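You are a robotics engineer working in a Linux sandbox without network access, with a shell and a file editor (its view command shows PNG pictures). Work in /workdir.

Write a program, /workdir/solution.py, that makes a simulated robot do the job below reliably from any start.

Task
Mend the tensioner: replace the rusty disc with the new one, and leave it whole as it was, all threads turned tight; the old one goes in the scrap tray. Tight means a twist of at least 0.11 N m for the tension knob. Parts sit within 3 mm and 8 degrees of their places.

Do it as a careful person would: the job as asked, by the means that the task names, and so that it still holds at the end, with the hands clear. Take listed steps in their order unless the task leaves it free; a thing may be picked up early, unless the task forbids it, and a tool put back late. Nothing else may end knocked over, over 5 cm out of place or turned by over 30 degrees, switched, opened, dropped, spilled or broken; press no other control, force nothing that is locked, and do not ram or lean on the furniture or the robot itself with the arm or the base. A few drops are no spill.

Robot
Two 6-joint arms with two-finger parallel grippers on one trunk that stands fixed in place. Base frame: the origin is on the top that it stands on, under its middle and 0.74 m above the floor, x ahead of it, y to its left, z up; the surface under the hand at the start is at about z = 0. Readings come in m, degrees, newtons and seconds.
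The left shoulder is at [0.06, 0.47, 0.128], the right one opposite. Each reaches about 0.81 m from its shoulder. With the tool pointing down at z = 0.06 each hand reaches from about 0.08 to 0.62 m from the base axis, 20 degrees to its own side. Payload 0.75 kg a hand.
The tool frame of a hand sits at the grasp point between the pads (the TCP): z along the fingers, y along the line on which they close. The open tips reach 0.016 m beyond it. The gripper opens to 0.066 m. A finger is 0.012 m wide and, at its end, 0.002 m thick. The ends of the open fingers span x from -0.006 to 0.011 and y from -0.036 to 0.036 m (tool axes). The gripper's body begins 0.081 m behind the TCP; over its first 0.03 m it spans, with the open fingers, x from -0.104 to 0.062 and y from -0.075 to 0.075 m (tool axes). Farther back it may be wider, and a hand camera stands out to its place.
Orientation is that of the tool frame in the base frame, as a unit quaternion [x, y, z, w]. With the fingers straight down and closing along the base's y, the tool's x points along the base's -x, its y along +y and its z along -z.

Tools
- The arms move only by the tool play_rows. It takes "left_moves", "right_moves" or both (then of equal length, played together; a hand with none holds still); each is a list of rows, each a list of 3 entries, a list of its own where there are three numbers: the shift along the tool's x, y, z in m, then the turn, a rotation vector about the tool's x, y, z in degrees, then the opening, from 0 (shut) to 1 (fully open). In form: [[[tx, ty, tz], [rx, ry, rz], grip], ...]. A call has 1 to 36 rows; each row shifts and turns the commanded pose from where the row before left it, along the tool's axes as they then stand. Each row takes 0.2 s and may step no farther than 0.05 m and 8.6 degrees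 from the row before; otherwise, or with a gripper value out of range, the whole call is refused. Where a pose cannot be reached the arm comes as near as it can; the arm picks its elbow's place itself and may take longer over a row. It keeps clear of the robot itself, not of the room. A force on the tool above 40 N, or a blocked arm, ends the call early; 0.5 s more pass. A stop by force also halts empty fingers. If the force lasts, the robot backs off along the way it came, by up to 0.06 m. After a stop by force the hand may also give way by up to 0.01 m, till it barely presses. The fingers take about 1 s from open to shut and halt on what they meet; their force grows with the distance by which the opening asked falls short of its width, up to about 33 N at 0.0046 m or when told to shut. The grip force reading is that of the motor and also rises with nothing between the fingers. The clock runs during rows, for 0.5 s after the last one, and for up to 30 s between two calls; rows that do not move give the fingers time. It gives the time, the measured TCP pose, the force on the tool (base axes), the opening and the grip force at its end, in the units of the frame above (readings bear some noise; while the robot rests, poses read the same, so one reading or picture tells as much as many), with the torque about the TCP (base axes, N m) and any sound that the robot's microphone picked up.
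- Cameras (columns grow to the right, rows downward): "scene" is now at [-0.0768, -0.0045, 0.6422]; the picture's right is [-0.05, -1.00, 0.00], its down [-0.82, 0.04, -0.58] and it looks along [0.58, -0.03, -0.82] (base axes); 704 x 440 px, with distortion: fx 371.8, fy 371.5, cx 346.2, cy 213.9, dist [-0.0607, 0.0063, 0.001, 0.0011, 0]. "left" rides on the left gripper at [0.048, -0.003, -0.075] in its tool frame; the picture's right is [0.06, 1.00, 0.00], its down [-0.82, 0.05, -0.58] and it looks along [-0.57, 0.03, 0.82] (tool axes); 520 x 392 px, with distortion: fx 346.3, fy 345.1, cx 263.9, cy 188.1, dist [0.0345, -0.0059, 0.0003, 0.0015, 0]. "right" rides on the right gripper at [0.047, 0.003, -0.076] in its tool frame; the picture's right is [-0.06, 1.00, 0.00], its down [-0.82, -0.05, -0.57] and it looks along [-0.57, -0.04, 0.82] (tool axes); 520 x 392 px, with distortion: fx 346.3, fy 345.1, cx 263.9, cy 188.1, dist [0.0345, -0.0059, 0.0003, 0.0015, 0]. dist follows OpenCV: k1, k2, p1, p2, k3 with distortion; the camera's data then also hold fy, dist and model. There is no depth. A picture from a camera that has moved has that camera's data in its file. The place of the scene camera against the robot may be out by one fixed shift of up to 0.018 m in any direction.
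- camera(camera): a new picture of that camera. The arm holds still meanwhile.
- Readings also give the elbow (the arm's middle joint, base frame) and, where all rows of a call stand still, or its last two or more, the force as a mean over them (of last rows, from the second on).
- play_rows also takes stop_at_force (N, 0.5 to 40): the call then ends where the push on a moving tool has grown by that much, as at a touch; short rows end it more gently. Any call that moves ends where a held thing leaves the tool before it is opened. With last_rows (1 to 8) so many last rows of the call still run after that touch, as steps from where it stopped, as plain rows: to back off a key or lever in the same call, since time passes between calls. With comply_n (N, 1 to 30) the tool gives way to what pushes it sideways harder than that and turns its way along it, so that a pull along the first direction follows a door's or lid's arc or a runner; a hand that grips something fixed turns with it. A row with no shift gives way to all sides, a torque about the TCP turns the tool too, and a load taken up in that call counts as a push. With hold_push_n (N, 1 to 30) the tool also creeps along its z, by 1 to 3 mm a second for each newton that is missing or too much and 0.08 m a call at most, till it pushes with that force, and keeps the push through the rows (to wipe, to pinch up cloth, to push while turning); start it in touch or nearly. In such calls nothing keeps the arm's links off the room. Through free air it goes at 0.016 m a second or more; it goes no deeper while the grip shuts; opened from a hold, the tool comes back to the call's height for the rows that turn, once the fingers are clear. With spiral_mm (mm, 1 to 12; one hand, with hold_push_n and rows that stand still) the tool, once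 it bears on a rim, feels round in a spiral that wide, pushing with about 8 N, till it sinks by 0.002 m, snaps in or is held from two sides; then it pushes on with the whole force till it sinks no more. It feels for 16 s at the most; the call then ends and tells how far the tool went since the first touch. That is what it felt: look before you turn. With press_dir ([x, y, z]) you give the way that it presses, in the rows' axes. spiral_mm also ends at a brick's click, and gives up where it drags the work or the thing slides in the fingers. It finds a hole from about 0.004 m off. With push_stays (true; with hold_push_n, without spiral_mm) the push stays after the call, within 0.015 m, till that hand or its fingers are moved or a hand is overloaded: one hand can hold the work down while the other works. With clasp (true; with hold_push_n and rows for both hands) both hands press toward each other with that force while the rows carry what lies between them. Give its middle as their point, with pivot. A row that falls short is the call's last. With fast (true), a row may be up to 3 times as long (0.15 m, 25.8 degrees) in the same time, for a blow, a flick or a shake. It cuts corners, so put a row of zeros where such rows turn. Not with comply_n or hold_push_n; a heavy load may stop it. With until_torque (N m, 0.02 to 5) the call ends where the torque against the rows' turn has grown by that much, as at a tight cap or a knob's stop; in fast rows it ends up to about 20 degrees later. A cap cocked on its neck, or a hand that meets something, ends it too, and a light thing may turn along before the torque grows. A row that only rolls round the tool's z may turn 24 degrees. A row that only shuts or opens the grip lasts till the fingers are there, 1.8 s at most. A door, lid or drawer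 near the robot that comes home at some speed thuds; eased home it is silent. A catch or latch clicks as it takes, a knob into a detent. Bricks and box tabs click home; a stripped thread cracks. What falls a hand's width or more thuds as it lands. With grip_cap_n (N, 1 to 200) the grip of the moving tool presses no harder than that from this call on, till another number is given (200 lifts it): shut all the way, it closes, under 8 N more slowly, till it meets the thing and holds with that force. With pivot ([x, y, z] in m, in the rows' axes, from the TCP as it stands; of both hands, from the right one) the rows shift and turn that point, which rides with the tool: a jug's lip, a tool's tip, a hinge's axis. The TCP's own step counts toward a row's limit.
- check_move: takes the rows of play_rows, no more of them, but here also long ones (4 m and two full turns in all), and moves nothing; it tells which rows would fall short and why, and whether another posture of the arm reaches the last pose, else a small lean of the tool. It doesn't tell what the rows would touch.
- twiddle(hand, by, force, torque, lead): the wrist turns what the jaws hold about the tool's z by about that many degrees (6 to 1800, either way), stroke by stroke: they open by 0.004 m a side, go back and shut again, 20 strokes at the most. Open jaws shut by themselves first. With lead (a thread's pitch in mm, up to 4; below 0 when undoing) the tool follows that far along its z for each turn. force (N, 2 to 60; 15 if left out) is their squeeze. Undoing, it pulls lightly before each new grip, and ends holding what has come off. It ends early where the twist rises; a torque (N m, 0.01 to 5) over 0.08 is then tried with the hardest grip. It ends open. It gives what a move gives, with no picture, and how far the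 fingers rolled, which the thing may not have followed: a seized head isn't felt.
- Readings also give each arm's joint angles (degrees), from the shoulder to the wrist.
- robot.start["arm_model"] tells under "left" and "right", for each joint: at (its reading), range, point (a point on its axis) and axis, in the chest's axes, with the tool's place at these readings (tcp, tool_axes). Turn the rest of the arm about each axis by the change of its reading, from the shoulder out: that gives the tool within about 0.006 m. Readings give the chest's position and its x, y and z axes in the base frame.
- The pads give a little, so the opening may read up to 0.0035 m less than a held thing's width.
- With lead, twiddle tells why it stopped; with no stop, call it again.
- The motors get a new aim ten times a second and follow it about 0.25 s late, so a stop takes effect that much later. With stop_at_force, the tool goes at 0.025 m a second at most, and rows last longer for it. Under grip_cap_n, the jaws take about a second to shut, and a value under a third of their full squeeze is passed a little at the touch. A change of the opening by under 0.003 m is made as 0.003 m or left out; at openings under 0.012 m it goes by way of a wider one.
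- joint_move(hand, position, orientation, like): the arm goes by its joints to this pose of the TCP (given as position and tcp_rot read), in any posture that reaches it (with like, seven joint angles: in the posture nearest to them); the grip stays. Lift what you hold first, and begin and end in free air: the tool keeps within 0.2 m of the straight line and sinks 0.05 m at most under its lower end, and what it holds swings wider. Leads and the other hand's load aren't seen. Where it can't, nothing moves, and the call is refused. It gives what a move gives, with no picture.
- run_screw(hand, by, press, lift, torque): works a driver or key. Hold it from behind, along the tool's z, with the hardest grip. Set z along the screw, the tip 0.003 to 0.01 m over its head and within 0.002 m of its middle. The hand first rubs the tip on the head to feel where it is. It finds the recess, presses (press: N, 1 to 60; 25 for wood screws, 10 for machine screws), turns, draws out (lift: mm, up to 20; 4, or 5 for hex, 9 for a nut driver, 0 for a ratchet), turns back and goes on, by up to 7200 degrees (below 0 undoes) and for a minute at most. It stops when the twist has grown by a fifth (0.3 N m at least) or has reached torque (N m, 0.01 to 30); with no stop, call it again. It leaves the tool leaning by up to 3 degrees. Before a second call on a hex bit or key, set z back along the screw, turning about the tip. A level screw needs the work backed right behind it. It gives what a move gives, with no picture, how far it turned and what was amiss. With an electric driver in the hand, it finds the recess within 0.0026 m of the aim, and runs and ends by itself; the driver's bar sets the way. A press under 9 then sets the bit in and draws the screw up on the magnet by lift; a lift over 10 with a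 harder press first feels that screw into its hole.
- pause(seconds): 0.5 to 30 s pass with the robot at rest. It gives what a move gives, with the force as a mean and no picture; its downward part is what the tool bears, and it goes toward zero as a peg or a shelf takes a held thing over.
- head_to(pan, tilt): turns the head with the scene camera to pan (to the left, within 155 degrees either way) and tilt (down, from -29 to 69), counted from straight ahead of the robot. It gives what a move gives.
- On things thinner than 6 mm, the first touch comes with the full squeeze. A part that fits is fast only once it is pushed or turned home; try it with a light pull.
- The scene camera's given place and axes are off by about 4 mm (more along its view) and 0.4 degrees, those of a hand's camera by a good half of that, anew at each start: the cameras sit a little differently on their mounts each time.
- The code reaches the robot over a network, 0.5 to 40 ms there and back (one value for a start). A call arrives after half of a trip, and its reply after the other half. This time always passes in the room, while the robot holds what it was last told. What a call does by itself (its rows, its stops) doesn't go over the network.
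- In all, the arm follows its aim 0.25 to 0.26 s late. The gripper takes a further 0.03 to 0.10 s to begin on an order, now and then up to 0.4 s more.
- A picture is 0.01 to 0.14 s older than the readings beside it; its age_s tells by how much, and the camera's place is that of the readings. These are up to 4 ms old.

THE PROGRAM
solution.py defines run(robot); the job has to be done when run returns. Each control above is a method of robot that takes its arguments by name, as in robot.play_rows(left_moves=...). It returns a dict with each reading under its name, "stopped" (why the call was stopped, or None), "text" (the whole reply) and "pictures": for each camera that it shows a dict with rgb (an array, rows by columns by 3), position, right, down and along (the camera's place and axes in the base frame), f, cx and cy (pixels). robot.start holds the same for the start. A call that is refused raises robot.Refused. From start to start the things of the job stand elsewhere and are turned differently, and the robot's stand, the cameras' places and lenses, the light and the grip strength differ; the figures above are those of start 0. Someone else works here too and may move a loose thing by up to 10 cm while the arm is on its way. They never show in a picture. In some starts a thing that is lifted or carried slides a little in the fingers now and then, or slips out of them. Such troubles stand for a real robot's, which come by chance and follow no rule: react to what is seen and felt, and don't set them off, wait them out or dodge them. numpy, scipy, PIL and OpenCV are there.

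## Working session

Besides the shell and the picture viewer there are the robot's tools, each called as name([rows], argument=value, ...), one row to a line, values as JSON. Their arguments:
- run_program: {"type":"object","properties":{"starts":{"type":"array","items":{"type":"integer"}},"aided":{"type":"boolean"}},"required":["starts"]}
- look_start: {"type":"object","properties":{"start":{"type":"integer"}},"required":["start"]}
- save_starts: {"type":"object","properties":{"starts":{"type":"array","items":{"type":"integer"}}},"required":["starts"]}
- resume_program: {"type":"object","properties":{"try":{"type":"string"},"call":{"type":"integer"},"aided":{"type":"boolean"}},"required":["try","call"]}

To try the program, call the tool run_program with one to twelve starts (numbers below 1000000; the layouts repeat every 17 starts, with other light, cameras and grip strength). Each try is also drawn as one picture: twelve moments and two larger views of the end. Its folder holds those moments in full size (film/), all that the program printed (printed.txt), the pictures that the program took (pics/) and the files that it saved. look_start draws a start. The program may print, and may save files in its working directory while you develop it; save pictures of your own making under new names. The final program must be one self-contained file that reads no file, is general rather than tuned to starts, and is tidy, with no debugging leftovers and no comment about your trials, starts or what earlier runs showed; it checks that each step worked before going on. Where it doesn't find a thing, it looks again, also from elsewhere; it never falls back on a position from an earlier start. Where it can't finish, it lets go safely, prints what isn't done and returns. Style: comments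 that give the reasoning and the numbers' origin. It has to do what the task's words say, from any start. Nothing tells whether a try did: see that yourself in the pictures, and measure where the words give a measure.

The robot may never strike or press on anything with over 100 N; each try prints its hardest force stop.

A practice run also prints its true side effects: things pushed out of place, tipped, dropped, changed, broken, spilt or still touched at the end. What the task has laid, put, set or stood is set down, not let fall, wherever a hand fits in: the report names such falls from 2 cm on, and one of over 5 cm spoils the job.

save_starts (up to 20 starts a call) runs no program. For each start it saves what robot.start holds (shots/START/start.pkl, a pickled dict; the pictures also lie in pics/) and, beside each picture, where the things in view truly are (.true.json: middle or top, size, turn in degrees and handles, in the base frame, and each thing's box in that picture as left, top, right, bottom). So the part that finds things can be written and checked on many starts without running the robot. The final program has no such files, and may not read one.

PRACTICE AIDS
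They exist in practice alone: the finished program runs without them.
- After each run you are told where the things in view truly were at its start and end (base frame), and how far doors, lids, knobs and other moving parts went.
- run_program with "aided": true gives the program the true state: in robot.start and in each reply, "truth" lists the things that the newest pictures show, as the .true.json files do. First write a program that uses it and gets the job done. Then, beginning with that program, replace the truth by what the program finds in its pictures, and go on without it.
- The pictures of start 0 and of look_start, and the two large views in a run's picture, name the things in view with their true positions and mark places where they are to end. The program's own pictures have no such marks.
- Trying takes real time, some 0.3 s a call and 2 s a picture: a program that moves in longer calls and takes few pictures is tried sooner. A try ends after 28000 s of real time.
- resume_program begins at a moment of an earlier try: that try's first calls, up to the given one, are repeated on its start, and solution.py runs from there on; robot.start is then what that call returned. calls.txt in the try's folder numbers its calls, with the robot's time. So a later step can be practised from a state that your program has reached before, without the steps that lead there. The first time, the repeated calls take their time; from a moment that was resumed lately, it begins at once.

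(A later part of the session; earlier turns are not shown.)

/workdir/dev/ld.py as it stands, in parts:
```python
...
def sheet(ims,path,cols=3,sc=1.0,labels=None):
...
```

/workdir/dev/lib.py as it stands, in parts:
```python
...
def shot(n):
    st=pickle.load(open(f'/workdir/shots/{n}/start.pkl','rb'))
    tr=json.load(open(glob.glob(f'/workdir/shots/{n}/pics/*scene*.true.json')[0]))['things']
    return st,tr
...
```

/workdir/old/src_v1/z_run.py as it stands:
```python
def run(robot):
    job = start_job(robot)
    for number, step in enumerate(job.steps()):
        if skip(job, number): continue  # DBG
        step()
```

```bash
cd /workdir && sed -n 1,330p src/d_job.py
```

```text
# ---------------------------------------------------------------------------
# The job
# ---------------------------------------------------------------------------
ROLL_END = 168 * DEG     # the wrist rolls 175 degrees either way
STROKE = 2 * ROLL_END / (2 * np.pi) * PITCH
TRIES = 6
# Viewpoints for calibrating each hand: fingertips in the deck's frame.
VIEWS = {"right": np.array([(-30, 0, 180), (-15, 20, 145), (-20, -30, 140)]) * MM,
         "left": np.array([(-40, 95, 135), (-30, 110, 130)]) * MM}


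class Job:
    def __init__(self, robot):
        self.robot = robot
        self.right, self.left = self.hands = Hand(robot, "right"), Hand(robot, "left")
        self.scene_gains = white_balance(robot.start["pictures"]["scene"]["rgb"])
        self.scene_shift = np.zeros(3)
        self.calibrated = set()
        self.deck = self.post = self.mat = self.room = self.tray = None
        # The knob is held on the wrist's axis, so that a roll turns it on the spot.
        # The discs are held by their rim, clear of the lower disc's.
        self.knob = Part("knob", KNOB, None, KNOB_SEAT, 3.5 * MM, ahead=0)
        self.cup = Part("spring cup", CUP, "not mat", CUP_SEAT, 4 * MM)
        self.old = Part("rusty disc", DISC, "rust", DISC_SEAT, -1 * MM)
        self.new = Part("new disc", DISC, "not mat", DISC_SEAT, -2 * MM)
        self.new.on_post = False
        self.parts = self.knob, self.cup, self.old, self.new
        self.knob_height = KNOB_SEAT

    # -- knowing where things are --------------------------------------------
    def scene(self):
        data = self.robot.camera(camera="scene")["pictures"]["scene"]
        return Picture(data, pose(self.scene_shift) @ given_frame(data), self.scene_gains)

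    def move_scene(self, picture, offset):
        """Correct the head camera's place, which is given only to 18 mm."""
        self.scene_shift = self.scene_shift + offset
        picture.frame = pose(offset) @ picture.frame

    def on_post(self, height):
        """The deck's frame, moved to the post that is worked on and up it."""
        return self.deck @ pose((0, POST_Y[self.post], height))

    def overview(self):
        """Clear the view, and find the deck with the head's camera."""
        for hand in self.hands:
            self.withdraw(hand)
        for head in (None, (0, 56), (-20, 50), (20, 50)):
            if head:
                self.robot.head_to(pan=head[0], tilt=head[1])
            picture = self.scene()
            deck = search_deck(picture, self.post)
            if deck is not None:
                self.deck = grounded(deck)
                self.move_scene(picture, (self.deck - deck)[:3, 3])
                return picture
        raise Hitch("the tensioner is not in sight")

    def view_deck(self, hand, place):
        """Look at the deck from a place over it: the picture and the deck's pose in it, or None."""
        self.travel(hand, hand_at(pose(apply(self.deck, place), turn(z=heading(self.deck))), 0))
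        picture = hand.look()
        return picture, search_deck(picture, self.post)

    def calibrate(self, hand):
        """Find how a hand is turned and shifted against its readings, from views of the deck.

        Returns how far the hand sees the deck from where it is believed to be,
        and how rusty the posts' discs look.
        """
        skews, rust = [], []
        for place in VIEWS[hand.side]:
            picture, seen = self.view_deck(hand, place)
            if seen is None:
                continue
            rust.append(rust_shares(picture, seen))
            skews.append(self.deck[:3, :3] @ seen[:3, :3].T @ hand.skew)
            in_view = apply(inv(hand.tool), seen[:3, 3])
            # The task puts the skew at 2 to 6 degrees: more means that the deck has been turned.
            if np.linalg.norm(rotvec(skews[-1])) > 9 * DEG:
                raise Hitch("the tensioner is not where it was")
            hand.skew = Rotation.from_matrix(skews).mean().as_matrix()
            offset = apply(hand.tool, in_view) - self.deck[:3, 3]
            hand.shift[2] -= offset[2]
            dbg("  skew", hand.side, rotvec(skews[-1]) / DEG, hand.shift / MM, offset / MM, rust[-1])  # DBG
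        if not skews or np.linalg.norm(offset[:2]) > 30 * MM:
            raise Hitch("the tensioner is not where it was")
        self.calibrated.add(hand.side)
        return offset * [1, 1, 0], np.mean(rust, 0)

    def survey(self):
        """Find the deck, its rusty disc, the tray and the free parts of the mat."""
        picture = self.overview()
        offset, rust = self.calibrate(self.right)
        # From here on, places are those that the right hand sees.
        self.deck = pose(offset) @ self.deck
        self.move_scene(picture, offset)
        if self.post is None:
            if rust.max() < 0.3:
                raise Hitch("no rusty disc is seen")
            self.post = int(rust.argmax())
            self.knob.colour = KNOB_COLOURS[self.post]
        green, _ = from_above(picture, "mat", MAT_TOP)
        self.mat, self.room = outline(green), depth_inside(green)
        self.tray = self.tray_spot(picture)
        if self.new.place is None:
            spots = self.candidates(picture, self.new, STAND_TOP)
            if not spots:
                raise Hitch("the new disc is not seen")
            self.new.place = spots[0]
        dbg("  survey", self.deck[:3, 3], rotvec(self.deck) / DEG, "tray", self.tray, "new", self.new.place[:3, 3])  # DBG

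    def track_deck(self, picture):
        """Correct the deck's pose from a close picture: it slides easily."""
        knobs = knob_seats(self.post, self.knob_height if self.knob.on_post else None)
        # A deck that lies with an end on something may also sink.
        slack = np.r_[[3 * MM] * 3, (1 if tilt(self.deck) > 0 else 0) * DEG, 0, 2 * DEG]
        deck, good, share = fit(picture, deck_shape(knobs), self.deck, slack, 12)
        colours = [picture.share(apply(deck, ring_points([(11 * MM, 12 * MM)]) + seat), colour)
                   for colour, seat in knobs]
        dbg("  deck", (deck @ inv(self.deck) @ self.on_post(POST_TOP) - self.on_post(POST_TOP))[:3, 3] / MM, rotvec(inv(self.deck) @ deck) / DEG, good, round(share, 2), np.round(colours, 1))  # DBG
        if good < 20 or share < 0.22 or any(colour < 0.4 for colour in colours):
            raise Hitch("the tensioner is not where it was")
        self.deck = deck

    def loose(self, but=None):
        return [part for part in self.parts
                if part is not but and not (part.on_post or part.lost) and part.place is not None]

    def candidates(self, picture, part, level):
        """Poses on a level where a picture may show a part, best first."""
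        hide_deck(picture, self.deck)
        area = self.mat.copy()
        for other in self.loose(part):
            area &= apart(GRID, other.place[:3, 3]) > other.radius
        colour = "not mat red" if part.colour == "not mat" else part.colour
        spots = round_spots(picture, colour, part.radius, level + part.rings[:, 1].mean(), area)
        return [pose((x, y, level)) for x, y, _ in spots]

    def sight(self, hand, part, frame, reach):
        """A part's pose from a hand picture, near a guess; None if it is not there."""
        picture = hand.look()
        best = (None, 0, 0)
        for level in (STAND_TOP, MAT_TOP) if part is self.new else (MAT_TOP,):
            # The guess slides along the line of sight to this level.
            ray = frame[:3, 3] - picture.eye
            guess = pose(ray * (level - frame[2, 3]) / ray[2]) @ frame
            found = fit(picture, part.shape, guess, np.r_[6 * MM, 6 * MM, 0.5 * MM, 0, 0, 0], reach)
            dbg("  seen", part.name, level, (found[0] - frame)[:3, 3] / MM, found[1], round(found[2], 2))  # DBG
            best = max(best, found, key=lambda item: item[1])
        return best[0] if best[1] >= 14 and best[2] > 0.4 else None

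    def search(self, part):
        """Find a part that is not where it should be."""
        last = part.place[:3, 3]
        picture = self.overview_only()
        spots = self.candidates(picture, part, MAT_TOP)
        for spot in sorted(spots, key=lambda spot: apart(spot[:3, 3], last)):
            hand = min(self.hands, key=lambda hand: apart(hand.shoulder, spot[:3, 3]) - 0.15 * (hand is self.right))
            frame = self.approach(part, spot)
            self.ready(hand)
            hand.opening_to(FULL_OPENING)
            self.travel(hand, raised(part.grasp(frame), 90 * MM))
            found = self.sight(hand, part, frame, 24)
            if found is not None:
                part.place, part.on_post, part.lost = found, False, False
                return
        if apart(last, self.on_post(0)[:3, 3]) < 50 * MM:
            part.on_post, part.lost = True, False          # the next grip will tell
            if part is self.knob:
                self.knob_height = KNOB_FREE
            return
        raise Hitch(f"the {part.name} is not in sight")

    def overview_only(self):
        for hand in self.hands:
            self.withdraw(hand)
        return self.scene()

    def tray_spot(self, picture):
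        """The place in the tray that is farthest from its walls and from the deck, or None."""
        red, _ = from_above(picture, "red", (TRAY_FLOOR + TRAY_RIM) / 2)
        room = np.minimum(depth_inside(outline(red)), deck_distance(self.deck, GRID + TRAY_RIM * UP) - 8 * MM)
        if room.max() < 20 * MM:
            return None
        return GRID[room > room.max() - 2 * MM].mean(0) + TRAY_FLOOR * UP

    # -- moving about --------------------------------------------------------
    def clearance(self, tool, width, part=None):
        """The hand's least distance from the deck, from other parts and from what stands behind the mat."""
        points = apply(tool, hand_points(width))
        gaps = [deck_distance(self.deck, points).min()]
        if self.mat is not None:
            gaps.append(GRID[self.mat][:, 0].max() + 10 * MM - points[:, 0].max())
        for other in self.loose(part):
            beside = apart(points, other.place[:3, 3]) - other.radius
            gaps.append(np.maximum(beside, points[:, 2] - other.place[2, 3] - other.height).min())
        return min(gaps)

    def approach(self, part, place):
        """A part's frame at a place, turned so that the hand has room to grip it there."""
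        yaws = heading(self.deck) + np.array([0, 30, -30, 60, -60, 88, -88]) * DEG
        frames = [pose(place[:3, 3], turn(z=yaw)) for yaw in yaws]
        return max(frames, key=lambda frame: min(self.room_to_grip(part, frame), 12 * MM))

    def room_to_grip(self, part, frame):
        return self.clearance(part.grasp(frame), 2 * part.radius + GAP + 3 * MM, part)

    def safe_height(self):
        """Of the TCP, with the fingertips and what they hold well over the knobs."""
        top = 0.15 if self.deck is None else apply(self.deck, np.concatenate(deck_hull()))[:, 2].max()
        return top + TIP + 16 * MM

    def travel(self, hand, goal):
        """Go to a pose: low, but over pegs, tray and parts, where the way is free; else over the knobs."""
        part = hand.held
        for height in (TIP + 55 * MM, self.safe_height()):
            up, over = (raised(end, max(height - end[2, 3], 0)) for end in (hand.tool, goal))
            way = [between(up, over, share) for share in np.linspace(0, 1, 12)]
            if min(self.clearance(tool, hand.width, part) for tool in way) > 15 * MM:
                break
        corners = [corner for corner, end in ((up, hand.tool), (over, goal)) if (corner - end)[2, 3] > 3 * MM]
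        hand.move(*corners, goal, pace=(25 if part else 40) * MM)

    def rise(self, hand):
        """Draw the hand back along its axis, which is the post's where it works there."""
        missing = self.safe_height() - hand.tool[2, 3]
        if missing > 3 * MM:
            hand.move(hand.tool @ pose(-missing * UP), pace=15 * MM, free=False)

    def withdraw(self, hand):
        """Go up and aside, out of the head camera's view and of the other arm's way."""
        aside = pose((0.25, 0.4 * np.sign(hand.shoulder[1]), 0.28), DOWNWARD)
        if apart(hand.tool[:3, 3], aside[:3, 3]) > 30 * MM:
            self.rise(hand)
            hand.move(aside, pace=48 * MM)

    def ready(self, hand):
        """Make way for a hand, and calibrate it before its first use."""
        self.withdraw(self.left if hand is self.right else self.right)
        if hand.side not in self.calibrated:
            hand.shift -= self.calibrate(hand)[0]

    # -- picking up ----------------------------------------------------------
    def over_post(self, part):
        """Bring the open right hand over the post, and see where that is now."""
        hand = self.right
        hand.opening_to(2 * part.radius + GAP)
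        self.travel(hand, hand_at(self.on_post(POST_TOP), 24 * MM, part.ahead))
        picture = hand.look()
        self.track_deck(picture)
        return picture

    def take_off(self, part):
        """Lift a part off the post."""
        hand = self.right
        picture = self.over_post(part)
        if part is self.knob:
            self.unscrew()
        else:
            seat = self.on_post(part.seat)
            hand.settle(part.grasp(seat))
            hand.look()  # DBG
            # Without its rust in sight, the jaws might take the lower disc for the old one.
            there = part is not self.old or rust_shares(picture, self.deck)[self.post] > 0.3
            if not (there and hand.grip(part, seat)):
                part.place, part.lost = seat, True
                raise Hitch(f"the {part.name} is not on the post")
        hand.move(hand.tool @ pose(-(self.sunk() + 16 * MM) * UP), pace=8 * MM, free=False)
        part.on_post = False
        self.face_deck()

    def fetch(self, hand, part):
        """Pick a part up from the table."""
        frame = self.approach(part, part.place)
        dbg("  fetch", part.name, hand.side, frame[:3, 3], heading(frame) / DEG, self.room_to_grip(part, frame))  # DBG
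        hand.opening_to(2 * part.radius + GAP + 3 * MM)
        self.travel(hand, raised(part.grasp(frame), 60 * MM))
        for height, reach in ((25 * MM, 20), (6 * MM, 12), (None, 8)):
            frame = self.sight(hand, part, frame, reach)
            if frame is None:
                part.lost = True
                raise Hitch(f"the {part.name} is not where it was")
            part.place = frame
            if height:
                hand.move(raised(part.grasp(frame), height), pace=15 * MM)
        if frame[2, 3] + part.tips < MAT_TOP + 1 * MM:
            # A disc that lies flat is only caught with the fingertips right on the mat.
            hand.settle(raised(part.grasp(frame), 5 * MM), 1.5 * MM)
            hand.touch_down(hand_at(frame, 0, part.ahead))
        else:
            hand.settle(part.grasp(frame))
        hand.look()  # DBG
        if not hand.grip(part, frame):
            part.lost = True
            raise Hitch(f"the {part.name} was missed")
        hand.move(raised(hand.tool, 22 * MM), pace=8 * MM, free=False)
        hand.check_load(hand.look())

    def pick(self, hand, part):
        self.ready(hand)
        if part.on_post:
            self.take_off(part)
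        else:
            self.fetch(hand, part)

    # -- putting down --------------------------------------------------------
    def free_spot(self, part, hands):
        """The nearest free place on the mat where all these hands can grip a part."""
        room = np.minimum(self.room, deck_distance(self.deck, GRID + MAT_TOP * UP))
        for other in self.loose(part):
            room = np.minimum(room, apart(GRID, other.place[:3, 3]) - 25 * MM)
        free = (room > 33 * MM) & self.mat & (apart(GRID, np.zeros(3)) > 0.15)      # clear of the mast
        for hand in hands:
            free &= apart(GRID, hand.shoulder) < 0.52
        spots = GRID[::4, ::4][free[::4, ::4]] + MAT_TOP * UP
        refused = []
        for spot in spots[apart(spots, hands[0].load[:3, 3]).argsort()]:
            frame = self.approach(part, pose(spot))
            if self.room_to_grip(part, frame) < 10 * MM or any(apart(spot, other) < 20 * MM for other in refused):
                continue
            if hands[0].reaches(part.grasp(frame)):
                return frame
            refused.append(spot)
        raise Hitch(f"there is no room for the {part.name}")

    def set_down(self, hand, place):
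        """Lower the held part onto a place and let go; False if it meets something else first."""
        part = hand.held
        hand.move(hand.holding_at(raised(place, 8 * MM)), pace=12 * MM)
```

```bash
cd /workdir && sed -n 330,600p src/d_job.py; cat src/z_run.py; cat dev/tail.py; cat build.sh
```

```text
        hand.move(hand.holding_at(raised(place, 8 * MM)), pace=12 * MM)
        if hand.touch_down(hand.holding_at(place)) > 8 * MM:
            return False
        part.place = pose([*hand.load[:2, 3], place[2, 3]])
        hand.let_go()
        hand.move(raised(hand.tool, 40 * MM), pace=15 * MM)
        return True

    def park(self, hand, *others):
        """Stand the held part on the mat, where this hand or others will take it up again."""
        part = hand.held
        place = self.free_spot(part, (hand, *others))
        dbg("  park", part.name, place[:3, 3], heading(place) / DEG)  # DBG
        self.travel(hand, hand.holding_at(raised(place, 30 * MM)))
        hand.check_load(hand.look())
        if not self.set_down(hand, place):
            self.room = np.minimum(self.room, apart(GRID, place[:3, 3]))
            raise Hitch(f"something lies where the {part.name} was to stand")
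        found = self.sight(hand, part, part.place, 12)
        if found is None:
            part.lost = True
            raise Hitch(f"the {part.name} does not stand where it was put")
        part.place = found

    def scrap(self, hand):
        """Lay the held disc into the tray."""
        part = hand.held
        if self.tray is None:
            raise Hitch("the tray is not in sight")
        place = self.approach(part, pose(self.tray))
        self.travel(hand, hand.holding_at(raised(place, 45 * MM)))
        picture = hand.look()
        picture.cover(apply(hand.load, ring_points(part.rings)))
        floor = apply(place, ring_points([(12 * MM, 0), (22 * MM, 0)], 32))
        dbg("  tray", place[:3, 3], heading(place) / DEG, self.room_to_grip(part, place), picture.share(floor, "red"))  # DBG
        if not (picture.share(floor, "red") > 0.8 and self.set_down(hand, place)):
            raise Hitch("the tray is not where it was")
        picture = hand.look()
        face = picture.share(apply(part.place, ring_points([(9 * MM, 1 * MM)])), "rust")
        around = picture.share(apply(part.place, ring_points([(21 * MM, 0)])), "red")
        dbg("  in tray", face, around)  # DBG
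        if not (face > 0.3 and around > 0.5):
            part.lost = True
            raise Hitch(f"the {part.name} is not in the tray")

    # -- the post ------------------------------------------------------------
    def sunk(self):
        """How far the held part's underside is below the top of the post."""
        return POST_TOP - apply(inv(self.deck), self.right.load[:3, 3])[2]

    def thread_on(self):
        """Get the post into the held part's hole."""
        hand, part = self.right, self.right.held
        self.travel(hand, hand.holding_at(self.on_post(POST_TOP + 18 * MM)))
        picture = hand.look()
        self.track_deck(picture)
        hand.check_load(picture)
        hand.settle(hand.holding_at(self.on_post(POST_TOP + 4 * MM)), 0.8 * MM)
        hand.look()  # DBG
        hand.press(hand.holding_at(self.on_post(POST_TOP - 7 * MM)))
        dbg("  probe", part.name, self.sunk() / MM)  # DBG
        hand.look()  # DBG
        if self.sunk() < 2.5 * MM:
            hand.play(hand.still(4), hold_push_n=5, spiral_mm=4)
            dbg("  spiral", self.sunk() / MM, hand.miss(hand.holding_at(self.on_post(POST_TOP))) / MM, hand.force, hand.reply["time"], hand.reply["text"][-330:].replace("\n", " | "))  # DBG
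            hand.look()  # DBG
        if self.sunk() < 2.5 * MM:
            raise Hitch(f"the {part.name} does not find the post")
        part.on_post = True
        # The post now says best where the part is in the hand.
        hand.in_hand[:2, 3] = apply(inv(hand.tool), self.on_post(POST_TOP - self.sunk())[:3, 3])[:2]

    def put_on(self, hand):
        """Slide the held part down the post to its seat."""
        part = hand.held
        self.thread_on()
        depth = POST_TOP - part.seat
        for _ in range(6):
            if self.sunk() > depth - 2 * MM:
                break
            if hand.press(hand.holding_at(self.on_post(POST_TOP - min(self.sunk() + 12 * MM, depth)))):
                hand.play(hand.lean())                     # it binds: ease off and go on
        dbg("  seated", part.name, self.sunk() / MM, depth / MM)  # DBG
        hand.look()  # DBG
        hand.let_go()
        hand.move(hand_at(self.on_post(POST_TOP), 24 * MM), pace=15 * MM)
        hand.look()  # DBG

    # -- the knob ------------------------------------------------------------
    def is_fast(self):
        """A light pull tells whether the held knob is on its thread."""
        hand = self.right
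        hand.play(hand.lean(7 * MM * self.deck[:3, 2]) + hand.still(2))
        dbg("  pull", hand.force)  # DBG
        if hand.force[2] > -BEARS:
            hand.move(hand.tool @ pose(-2.5 * MM * UP), free=False, rest=False)
        fast = hand.force[2] < -BEARS
        if fast:
            hand.play(hand.lean())
        return fast

    def face_deck(self):
        """Roll the wrist so that the camera sees the deck from the front; False if it does already."""
        hand = self.right
        facing = hand.solve(hand.as_read(hand_at(self.on_post(KNOB_SEAT), 0)), hand.joints * [1, 1, 1, 1, 1, 0])
        spin = facing[5] - hand.joints[5]
        return abs(spin) > 10 * DEG and hand.play(hand.rolling(spin))

    def grip_knob(self, roll, force=GRIP):
        """See where the knob is, centre the open jaws on it at a roll of the wrist and shut them."""
        hand = self.right
        if self.face_deck():
            self.track_deck(hand.look())
        else:
            hand.move(self.knob.grasp(self.on_post(self.knob_height)), pace=15 * MM)
        knob = self.on_post(self.knob_height)
        if roll is not None:
            hand.play(hand.rolling(roll - hand.joints[5]))
        axes = hand.tool[:3, :3]
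        upright = turn(*np.cross(axes[:, 2], -self.deck[:3, 2])) @ axes
        hand.settle(pose(self.knob.grasp(knob)[:3, 3], upright), 1.2 * MM, 3)
        if not hand.grip(self.knob, knob, force):
            self.knob.place, self.knob.lost = knob, True
            raise Hitch("the knob is not on the post")

    def unscrew(self):
        """Turn the knob off its thread, and keep hold of it."""
        hand = self.right
        for _ in range(14):
            self.grip_knob(ROLL_END)
            hand.play(hand.lean(1.5 * MM * self.deck[:3, 2]) + hand.rolling(-2 * ROLL_END))
            self.knob_height = min(self.knob_height + STROKE, KNOB_FREE)
            dbg("  stroke", hand.reply["time"], self.knob_height / MM, hand.force, hand.width)  # DBG
            if self.knob_height == KNOB_FREE and not self.is_fast():
                return
            hand.let_go()
        raise Hitch("the knob does not come off")

    def start_thread(self, hand):
        """Set the held knob on the post and turn it until its thread has caught."""
        self.thread_on()
        self.knob_height = KNOB_FREE
        down = -4 * MM * self.deck[:3, 2]
        for _ in range(2):
            hand.play(hand.lean(down) + hand.rolling(-ROLL_END - hand.joints[5]))
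            hand.play(hand.lean(down) + hand.rolling(2 * ROLL_END))
            dbg("  started", self.sunk() / MM, hand.force, hand.torque)  # DBG
            if self.is_fast():
                self.knob_height -= STROKE
                return hand.let_go()
        raise Hitch("the knob's thread does not catch")

    def tighten(self):
        hand = self.right
        if hand.tool[2, 3] > self.safe_height() - 10 * MM:
            self.over_post(self.knob)
        for _ in range(10):
            self.grip_knob(-ROLL_END, 12)
            pace = (23.5 if self.knob_height > KNOB_SEAT + 2 * STROKE else 8) * DEG
            hand.play(hand.lean(-2 * MM * self.deck[:3, 2]))
            while not hand.play(hand.rolling(ROLL_END - hand.joints[5], pace), until_torque=0.1):
                dbg("  torque stop", hand.joints[5] / DEG, hand.torque)  # DBG
                if self.twist_holds():
                    self.knob_height = KNOB_SEAT
                    return hand.let_go()
                if hand.joints[5] > ROLL_END - 20 * DEG:
                    break
            self.knob_height = max(self.knob_height - STROKE, KNOB_SEAT)
            dbg("  stroke", hand.reply["time"], self.knob_height / MM, hand.force, hand.torque, hand.width)  # DBG
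            hand.let_go()
        raise Hitch("the knob does not get tight")

    def twist_holds(self):
        hand = self.right
        top = 0.9 if int(self.robot.start["right_position"][0] * 1e4) % 2 else 0.2
        hand.play(hand.lean(), grip_cap_n=33)
        for count in range(25):
            hand.play(hand.rolling(2 * DEG) + hand.still(2))
            dbg("    twist", top, hand.joints[5] / DEG, rotvec(inv(hand.read) @ hand.aim)[2] / DEG, hand.torque, hand.force, hand.width)  # DBG
            if abs(hand.torque[2]) > top or "crack" in hand.reply["text"]:
                return True
            if count > 3 and abs(hand.torque[2]) < 0.08:
                return False
        return True

    # -- the steps -----------------------------------------------------------
    def free_new_disc(self):
        """If the deck lies on the new disc or too near it, slide the deck away by its knob."""
        hand = self.right
        for _ in range(3):
            frame = self.approach(self.new, self.new.place)
            dbg("  room at new disc", self.room_to_grip(self.new, frame))  # DBG
            if self.room_to_grip(self.new, frame) > 3 * MM:
                return
            away = -np.sign(apply(inv(self.deck), frame[:3, 3])[1]) * unit(self.deck[:3, 1] * [1, 1, 0])
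            self.over_post(self.knob)
            self.grip_knob(None)
            # The soft arm trails by about 12 mm under this drag.
            hand.move(pose(36 * MM * away) @ hand.tool, pace=4 * MM, free=False, rest=False)
            hand.let_go()
            self.new.place = None
            self.survey()
        raise Hitch("the new disc cannot be got at")

    def bring(self, part, hand, put):
        """Get a part into a hand, by way of the other one if need be, and put it somewhere."""
        if part.lost:
            self.search(part)
        if hand is self.left if part.on_post else apart(part.place[:3, 3], hand.shoulder) > 0.54:
            other = self.left if hand is self.right else self.right
            self.pick(other, part)
            self.park(other, hand)
        self.pick(hand, part)
        put(hand)

    def make_safe(self):
        """Free the hands without dropping or dragging anything."""
        for hand in self.hands:
            if hand.opening == 0 and (hand.held is None or hand.held.on_post):
                hand.let_go()
            self.rise(hand)
            if hand.held:
                self.park(hand)

    def persist(self, step):
        """Try a step until it works, looking at everything anew after each hitch."""
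        for attempt in range(TRIES):
            try:
                if attempt:
                    self.make_safe()
                    self.survey()
                step()
                return True
            except Hitch as hitch:
                print(f"Hitch: {hitch}.")
                dbg("HITCH", hitch)  # DBG
        return False

    def finish(self):
        self.over_post(self.knob)
        self.overview_only()

    def steps(self):
        right, left = self.hands
        return [
            ("find the tensioner and the parts", self.survey),
            ("free the new disc", self.free_new_disc),
            ("take the knob off", lambda: self.bring(self.knob, right, self.park)),
            ("take the cup and spring off", lambda: self.bring(self.cup, right, self.park)),
            ("put the rusty disc in the tray", lambda: self.bring(self.old, left, self.scrap)),
            ("put the new disc on", lambda: self.bring(self.new, right, self.put_on)),
            ("put the cup and spring back", lambda: self.bring(self.cup, right, self.put_on)),
            ("put the knob back", lambda: self.bring(self.knob, right, self.start_thread)),
            ("tighten the knob", self.tighten),
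            ("check the tensioner", self.finish),
        ]


def run(robot):
    job = Job(robot)
    job = start_job(job)  # DBG
    steps = job.steps()
    for number, (_, step) in enumerate(steps):
        if skip(job, number): continue  # DBG
        if not job.persist(step):
            print("Not done: " + "; ".join(name for name, _ in steps[number:]) + ".")
            return
    print("Done.")
import pickle, time as _time, copy, zlib, base64, io, traceback
np.set_printoptions(precision=2, suppress=True, linewidth=200)
LOG=[]
_F=open('dbg.txt','w')
def dbg(*a): print(len(LOG)-1,*[(x.round(4).tolist() if isinstance(x,np.ndarray) and 0<np.abs(x).max()<0.6 and x.size==3 and a[0].strip() in('survey','park','fetch','tray') else round(float(x),4) if isinstance(x,float) else x) for x in a],file=_F,flush=True)
class Rec:
    def __init__(s, robot): s.r=robot; s.start=robot.start; s.Refused=robot.Refused; LOG.append(('start',{},robot.start))
    def __getattr__(s, name):
        f=getattr(s.r,name)
        def g(**k):
            r=f(**k); LOG.append((name,k,r))
            if r.get('stopped') or 'reach,' in r['text'] or 'heard' in r['text'] or 'fall short' in r['text']: dbg('!!',name,r.get('time'),[l[:150] for l in r['text'].split('\n') if 'reach,' in l or 'heard' in l or 'stopped' in l or 'fall short' in l])
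            return r
        return g
_run=run
def run(robot):
    t=_time.time()
    try: _run(Rec(robot))
    except Exception: traceback.print_exc(file=_F); _F.flush(); raise
    finally:
        pickle.dump(LOG,open('log.pkl','wb')); print('calls',len(LOG),'real',round(_time.time()-t))
class _P(pickle.Pickler):
    def persistent_id(s,o):
        if isinstance(o,Rec): return 'robot'
        if isinstance(o,type) and o in (Job,Hand,Part): return o.__name__
        if isinstance(o,dict) and 'text' in o and 'pictures' in o: return 'reply'
def state(job):
    f=io.BytesIO(); _P(f).dump(job); return f.getvalue()
def restore(s,robot):
    u=pickle.Unpickler(io.BytesIO(s)); 
    class U(pickle.Unpickler):
        def persistent_load(s,k): return robot if k=='robot' else robot.start if k=='reply' else globals()[k]
    return U(io.BytesIO(s)).load()
JOB=[None]
def keep(hand,data):
    job=JOB[0]
    LOG[-1][2]['kept']=dict(side=hand.side,tool=hand.tool,mount=hand.mount,gains=hand.gains,width=hand.width,deck=job.deck,post=job.post,held=hand.held and hand.held.name,in_hand=copy.copy(hand.in_hand),places={p.name:p.place for p in job.parts},knob_height=job.knob_height)
RESUME=None
def start_job(job):
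    JOB[0]=restore(zlib.decompress(base64.b64decode(RESUME[1])),job.robot) if RESUME else job; return JOB[0]
def skip(job,number):
    if RESUME and number<RESUME[0]: return True
    dbg('=== step',number,max(h.reply['time'] for h in job.hands)); open(f'state{number}.z','wb').write(zlib.compress(state(job))); return False
#!/bin/bash
# build.sh [experiment.py | dev | final]
cd /workdir
case "$1" in
 final) cat src/[a-z]_*.py | grep -v '# DBG$' > solution.py;;
 dev) cat src/[a-z]_*.py dev/tail.py > solution.py;;
 *) cat src/[a-y]_*.py "$1" dev/tail.py > solution.py;;
esac
python -c "import ast;ast.parse(open('/workdir/solution.py').read())"
```

```bash
cd /workdir && cat /tmp/t1.py; cat dev/lib.py; cat dev/idf.py
```

```text
import sys; sys.path.insert(0,'/workdir/dev')
from idf import *
dbg=lambda *a:None
import lib; lib.dbg=dbg
class FR:
    def __init__(s,st): s.start=st
    def camera(s,camera): return s.start
    def check_move(s,**k): return {'text':'ok'}
for n in range(17):
    st,tr=shot(n); t=time.time(); job=Job(FR(st)); job.withdraw=lambda h:None
    job.calibrate=lambda h:(np.zeros(3),np.array([0,0,1,0.])); job.survey()
    fr=job.approach(job.new,job.new.place); out=[f"{n} deck {job.deck[:2,3].round(3)} tilt {tilt(job.deck)/DEG:.1f} new room {job.room_to_grip(job.new,fr)/MM:.0f} yaw {heading(fr)/DEG:.0f}"]
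    h=job.right
    for part,hands in ((job.knob,(h,)),(job.cup,(h,)),(job.old,job.hands)):
        h.read=part.grasp(job.on_post(0.1)); h.in_hand=inv(h.read)@job.on_post(0.1); part.on_post=False
        f=job.free_spot(part,hands); part.place=f; out.append(f"{part.name[:3]} {((f-job.on_post(0))[:2,3]/MM).round().astype(int)} {heading(f)/DEG:.0f}")
    f=job.approach(job.old,pose(job.tray)); out.append(f"tray {job.tray[:2].round(3)} {heading(f)/DEG:.0f} room {job.room_to_grip(job.old,f)/MM:.0f}")
    out.append(f"L stretch {max(job.left.stretch(hand_at(pose(apply(job.deck,p)),0)) for p in VIEWS['left']):.3f} R {max(job.right.stretch(hand_at(pose(apply(job.deck,p)),0)) for p in VIEWS['right']):.3f} t {time.time()-t:.1f}")
    print(' | '.join(out))
import sys, glob, pickle, json, time
sys.path.insert(0,'/workdir/dev')
from ld import *
for f in sorted(glob.glob('/workdir/src/[a-y]_*.py')): exec(compile(open(f).read(),f,'exec'),globals())
def given(p):
    M=np.array([p['right'],p['down'],p['along']]).T; U,_,Vt=np.linalg.svd(M); return pose(p['position'],U@Vt)
def shot(n):
    st=pickle.load(open(f'/workdir/shots/{n}/start.pkl','rb'))
    tr=json.load(open(glob.glob(f'/workdir/shots/{n}/pics/*scene*.true.json')[0]))['things']
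    return st,tr
SHOTS=sorted(int(d.split('/')[-1]) for d in glob.glob('/workdir/shots/*'))
def overlay(pic,items=(),sc=2,box=None):
    im=(255*np.clip(pic.rgb/255.,0,1)**0.7).astype('u1'); im[pic.hidden>0]=(im[pic.hidden>0]*0.7+[0,0,50]).astype('u1')
    im=cv2.resize(im,None,fx=sc,fy=sc,interpolation=cv2.INTER_CUBIC)
    for shape,T in items:
        for P,N,a,b in shape(apply(inv(T),pic.eye)):
            for uv in pic.project(apply(T,P)): cv2.circle(im,tuple(int(v) for v in (uv+.5)*sc),1,(255,255,0),-1)
    if box is not None: im=im[box[1]*sc:box[3]*sc,box[0]*sc:box[2]*sc]
    return im
def dbg(*a): print(*a)
def plot(x,y,c=None,size=(300,300),title=''):
    im=np.full((size[1],size[0],3),255,'u1'); x=np.asarray(x,float);y=np.asarray(y,float)
    lo=np.array([x.min(),y.min()]);hi=np.array([x.max(),y.max()])+1e-9
    f=lambda a,b:(int(10+(a-lo[0])/(hi[0]-lo[0])*(size[0]-20)),int(size[1]-10-(b-lo[1])/(hi[1]-lo[1])*(size[1]-40)))
    cv2.line(im,f(lo[0],0),f(hi[0],0),(200,200,200));cv2.line(im,f(0,lo[1]),f(0,hi[1]),(200,200,200))
    for i,(a,b) in enumerate(zip(x,y)): cv2.circle(im,f(a,b),2,[(0,0,255),(255,0,0),(0,150,0),(0,0,0)][int(c[i])%4 if c is not None else 0],-1)
    cv2.putText(im,f'{title} x {lo[0]:.2f}..{hi[0]:.2f} y {lo[1]:.2f}..{hi[1]:.2f}',(20,14),0,0.4,(0,0,0),1); return im
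def keep(*a): pass
def pics(run):
    L=load(run); out={}
    for i,(n,k,r) in enumerate(L):
        if 'kept' in r:
            K=r['kept']; sd=K.get('side','right'); pic=Picture(r['pictures'][sd],K['tool']@K['mount'],K['gains']); hide_fingers(pic,K['tool'],K['width']); pic.K=K; pic.raw=r['pictures'][sd]['rgb']; pic.truth=r.get('truth'); out[i]=pic
    return out
from lib import *
class Fake:
    def __init__(s,st): s.start=st
def track(run):
    L=load(run); arm=Arm(Fake(L[0][2]),'right'); aim=arm.read.copy(); q=arm.joints.copy(); out=[]; t0=0
    for i,(name,k,r) in enumerate(L[1:],1):
        if 'right_position' not in r: continue
        Q=[]
        for sh,rv,g in k.get('right_moves',[]):
            aim=aim@pose(sh,turn(*np.radians(rv))); q=arm.solve(aim,q); Q.append(q)
        arm.note(r)
        out.append(dict(i=i,t=r['time'],Q=np.array(Q).reshape(-1,6),q=arm.joints.copy(),w=r['right_grip_width'],g=k['right_moves'][-1][2] if 'right_moves' in k else None,p=arm.read[:3,3].copy(),stop=r['stopped'] or 'out of reach' in r['text'],name=name,F=r['right_contact_force'],qr=np.radians(r['right_joint angles'])[DRIVEN]))
    return out,arm
if __name__=='__main__':
    T,arm=track('009_start0'); prev=None
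    for c in T[:45]:
        if len(c['Q'])>=2 and prev is not None and c['g']>0:
            print(c['i'],len(c['Q']),round(c['t']-prev['t'],1),'dq',((c['q']-prev['q'])/DEG).round(2)[:5],'edge',((c['Q'][-2]-c['q'])/DEG).round(2)[:5],'rest',((c['Q'][-1]-c['q'])/DEG).round(2)[:5],((c['q']-c['qr'])/DEG).round(2)[:3])
        prev=c
```

```bash
cd /workdir && cat > /tmp/t0.py <<'E'
import sys; sys.path.insert(0,'/workdir/dev')
from idf import *
ims=[]
for n in range(17):
    st,tr=shot(n)
    print(n,[(t['name'][:12],np.round(t.get('middle',t.get('top')),3).tolist()[:2]) for t in tr if any(k in t['name'] for k in ('tray','new','deck','mat'))])
    ims.append(st['pictures']['scene']['rgb'][60:400,100:620])
sheet([ims[k] for k in (0,1,2,3,6,7)],'/tmp/s.png',3,1,[str(k) for k in (0,1,2,3,6,7)])
E
python /tmp/t0.py
```

```text
Traceback (most recent call last):
  File "/tmp/t0.py", line 6, in <module>
    print(n,[(t['name'][:12],np.round(t.get('middle',t.get('top')),3).tolist()[:2]) for t in tr if any(k in t['name'] for k in ('tray','new','deck','mat'))])
                             ~~~~~~~~^^^^^^^^^^^^^^^^^^^^^^^^^^^^^^^^
TypeError: unsupported operand type(s) for *: 'NoneType' and 'float'
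```

View /tmp/s.png

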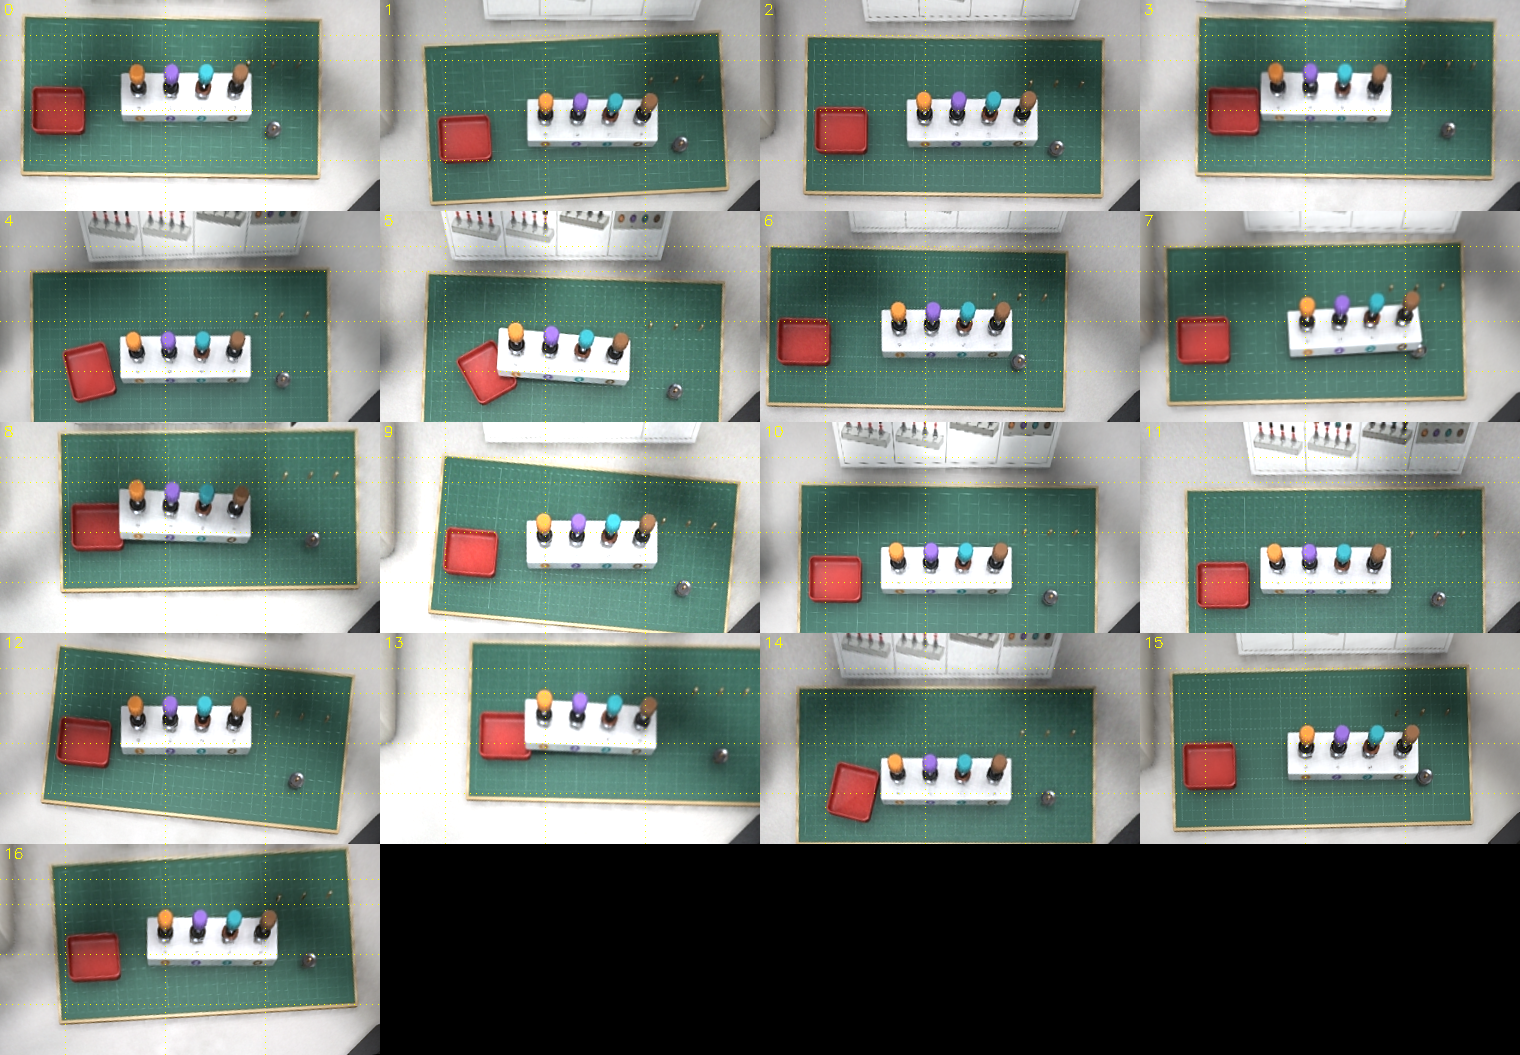

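```bash
cd /workdir && sed -i 's/free &= apart(GRID, hand.shoulder) < 0.52/free \&= apart(GRID, hand.shoulder) < REACH - 10 * MM/; s/apart(part.place\[:3, 3\], hand.shoulder) > 0.54/apart(part.place[:3, 3], hand.shoulder) > REACH/; s/^TRIES = 6/TRIES = 6\nREACH = 0.55             # level, from the shoulder, at which the elbow stays well bent/' src/d_job.py && sed -i 's/        f=job.free_spot(part,hands); part.place=f; out.append(\(.*\))$/        try: f=job.free_spot(part,hands); part.place=f; out.append(\1+f" @{f[:2,3].round(3)}")\n        except Hitch as e: out.append(str(e))/' /tmp/t1.py && python /tmp/t1.py
```

```text
0 deck [ 0.322 -0.048] tilt 0.0 new room 15 yaw 0 | kno [-80   2] 30 @[ 0.242 -0.076] | spr [-80 -62] 30 @[ 0.242 -0.14 ] | rus [-104   58] 88 @[ 0.218 -0.02 ] | tray [0.298 0.201] 0 room 70 | L stretch 0.530 R 0.561 t 0.6
1 deck [ 0.268 -0.095] tilt 0.0 new room 12 yaw 0 | kno [-74  -7] 0 @[ 0.194 -0.132] | spr [-74  57] 0 @[ 0.194 -0.068] | rus [-98 113] 88 @[ 0.17  -0.012] | tray [0.239 0.153] 0 room 68 | L stretch 0.550 R 0.502 t 0.5
2 deck [ 0.256 -0.081] tilt 0.0 new room 15 yaw 30 | kno [-78   3] 30 @[ 0.178 -0.108] | spr [-78 -61] 0 @[ 0.178 -0.172] | rus [-94 155] 60 @[0.162 0.044] | tray [0.243 0.173] 0 room 75 | L stretch 0.535 R 0.507 t 0.8
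3 deck [ 0.319 -0.035] tilt 0.0 new room 64 yaw -1 | kno [-84   5] -1 @[ 0.234 -0.06 ] | spr [-92 -59] -89 @[ 0.226 -0.124] | rus [-100   61] 87 @[ 0.218 -0.004] | tray [0.294 0.149] 87 room 18 | L stretch 0.519 R 0.570 t 0.5
4 deck [ 0.225 -0.029] tilt 0.0 new room 20 yaw 0 | kno [-79 -33] 0 @[ 0.146 -0.092] | spr [97 23] 88 @[ 0.322 -0.036] | there is no room for the rusty disc | tray [0.202 0.159] 0 room 13 | L stretch 0.482 R 0.542 t 0.6
5 deck [ 0.202 -0.034] tilt 5.5 new room 37 yaw -3 | kno [-103  -52] -91 @[ 0.098 -0.116] | spr [ -87 -116] -63 @[ 0.114 -0.18 ] | there is no room for the rusty disc | tray [0.192 0.133] 85 room 6 | L stretch 0.502 R 0.530 t 1.6
6 deck [ 0.271 -0.044] tilt 0.0 new room 13 yaw 30 | kno [-85  22] 0 @[ 0.186 -0.052] | spr [  51 -138] -60 @[ 0.322 -0.212] | there is no room for the rusty disc | tray [0.258 0.236] 0 room 97 | L stretch 0.508 R 0.544 t 0.9
7 deck [ 0.272 -0.096] tilt 8.4 new room 2 yaw 63 | kno [-88  -6] 91 @[ 0.186 -0.132] | spr [  48 -142] -57 @[ 0.322 -0.268] | there is no room for the rusty disc | tray [0.261 0.198] 3 room 96 | L stretch 0.562 R 0.514 t 1.4
8 deck [ 0.32  -0.035] tilt 4.5 new room 67 yaw 0 | kno [106 -51] 88 @[ 0.426 -0.116] | spr [ -86 -115] -60 @[ 0.234 -0.18 ] | there is no room for the rusty disc | tray [0.308 0.143] 88 room 16 | L stretch 0.536 R 0.565 t 1.3
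9 deck [ 0.259 -0.087] tilt 0.0 new room 15 yaw -0 | kno [-81   1] 30 @[ 0.178 -0.116] | spr [95 17] 88 @[ 0.354 -0.1  ] | rus [-105   57] 88 @[ 0.154 -0.06 ] | tray [0.246 0.149] -0 room 57 | L stretch 0.540 R 0.505 t 0.5
10 deck [ 0.222 -0.042] tilt 0.0 new room 28 yaw -0 | kno [-76  -4] -0 @[ 0.146 -0.076] | spr [92 20] 88 @[ 0.314 -0.052] | there is no room for the rusty disc | tray [0.207 0.175] -0 room 38 | L stretch 0.492 R 0.530 t 0.5
11 deck [ 0.22  -0.026] tilt 0.0 new room 46 yaw 0 | kno [  -2 -140] 60 @[ 0.218 -0.196] | spr [  38 -188] 0 @[ 0.258 -0.244] | there is no room for the rusty disc | tray [0.194 0.174] 0 room 23 | L stretch 0.479 R 0.542 t 2.0
12 deck [ 0.326 -0.042] tilt 0.0 new room 41 yaw -0 | kno [-76   4] -0 @[ 0.25  -0.068] | spr [-76 -60] -0 @[ 0.25  -0.132] | rus [-100   68] 88 @[ 0.226 -0.004] | tray [0.305 0.158] -0 room 22 | L stretch 0.528 R 0.567 t 0.6
13 deck [ 0.301 -0.085] tilt 4.1 new room 74 yaw -1 | kno [ -91 -105] -61 @[ 0.21 -0.22] | spr [  53 -145] -61 @[ 0.354 -0.26 ] | there is no room for the rusty disc | tray [0.293 0.089] 87 room 13 | L stretch 0.568 R 0.520 t 2.2
14 deck [ 0.208 -0.044] tilt 0.0 new room 26 yaw -0 | kno [90 22] 88 @[ 0.298 -0.052] | spr [ 90 -42] 88 @[ 0.298 -0.116] | rus [106  78] 88 @[0.314 0.004] | tray [0.19  0.136] 88 room 14 | L stretch 0.491 R 0.524 t 0.5
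15 deck [ 0.26  -0.093] tilt 0.0 new room 11 yaw 60 | kno [-74  -1] 0 @[ 0.186 -0.124] | spr [-74  63] 0 @[ 0.186 -0.06 ] | rus [-90 167] 60 @[0.17  0.044] | tray [0.243 0.185] 0 room 98 | L stretch 0.546 R 0.500 t 0.6
16 deck [ 0.317 -0.074] tilt 0.0 new room 20 yaw 0 | kno [-75  -4] 0 @[ 0.242 -0.108] | spr [-75  60] 0 @[ 0.242 -0.044] | rus [-99 116] 88 @[0.218 0.012] | tray [0.289 0.156] 0 room 52 | L stretch 0.550 R 0.538 t 0.5
```

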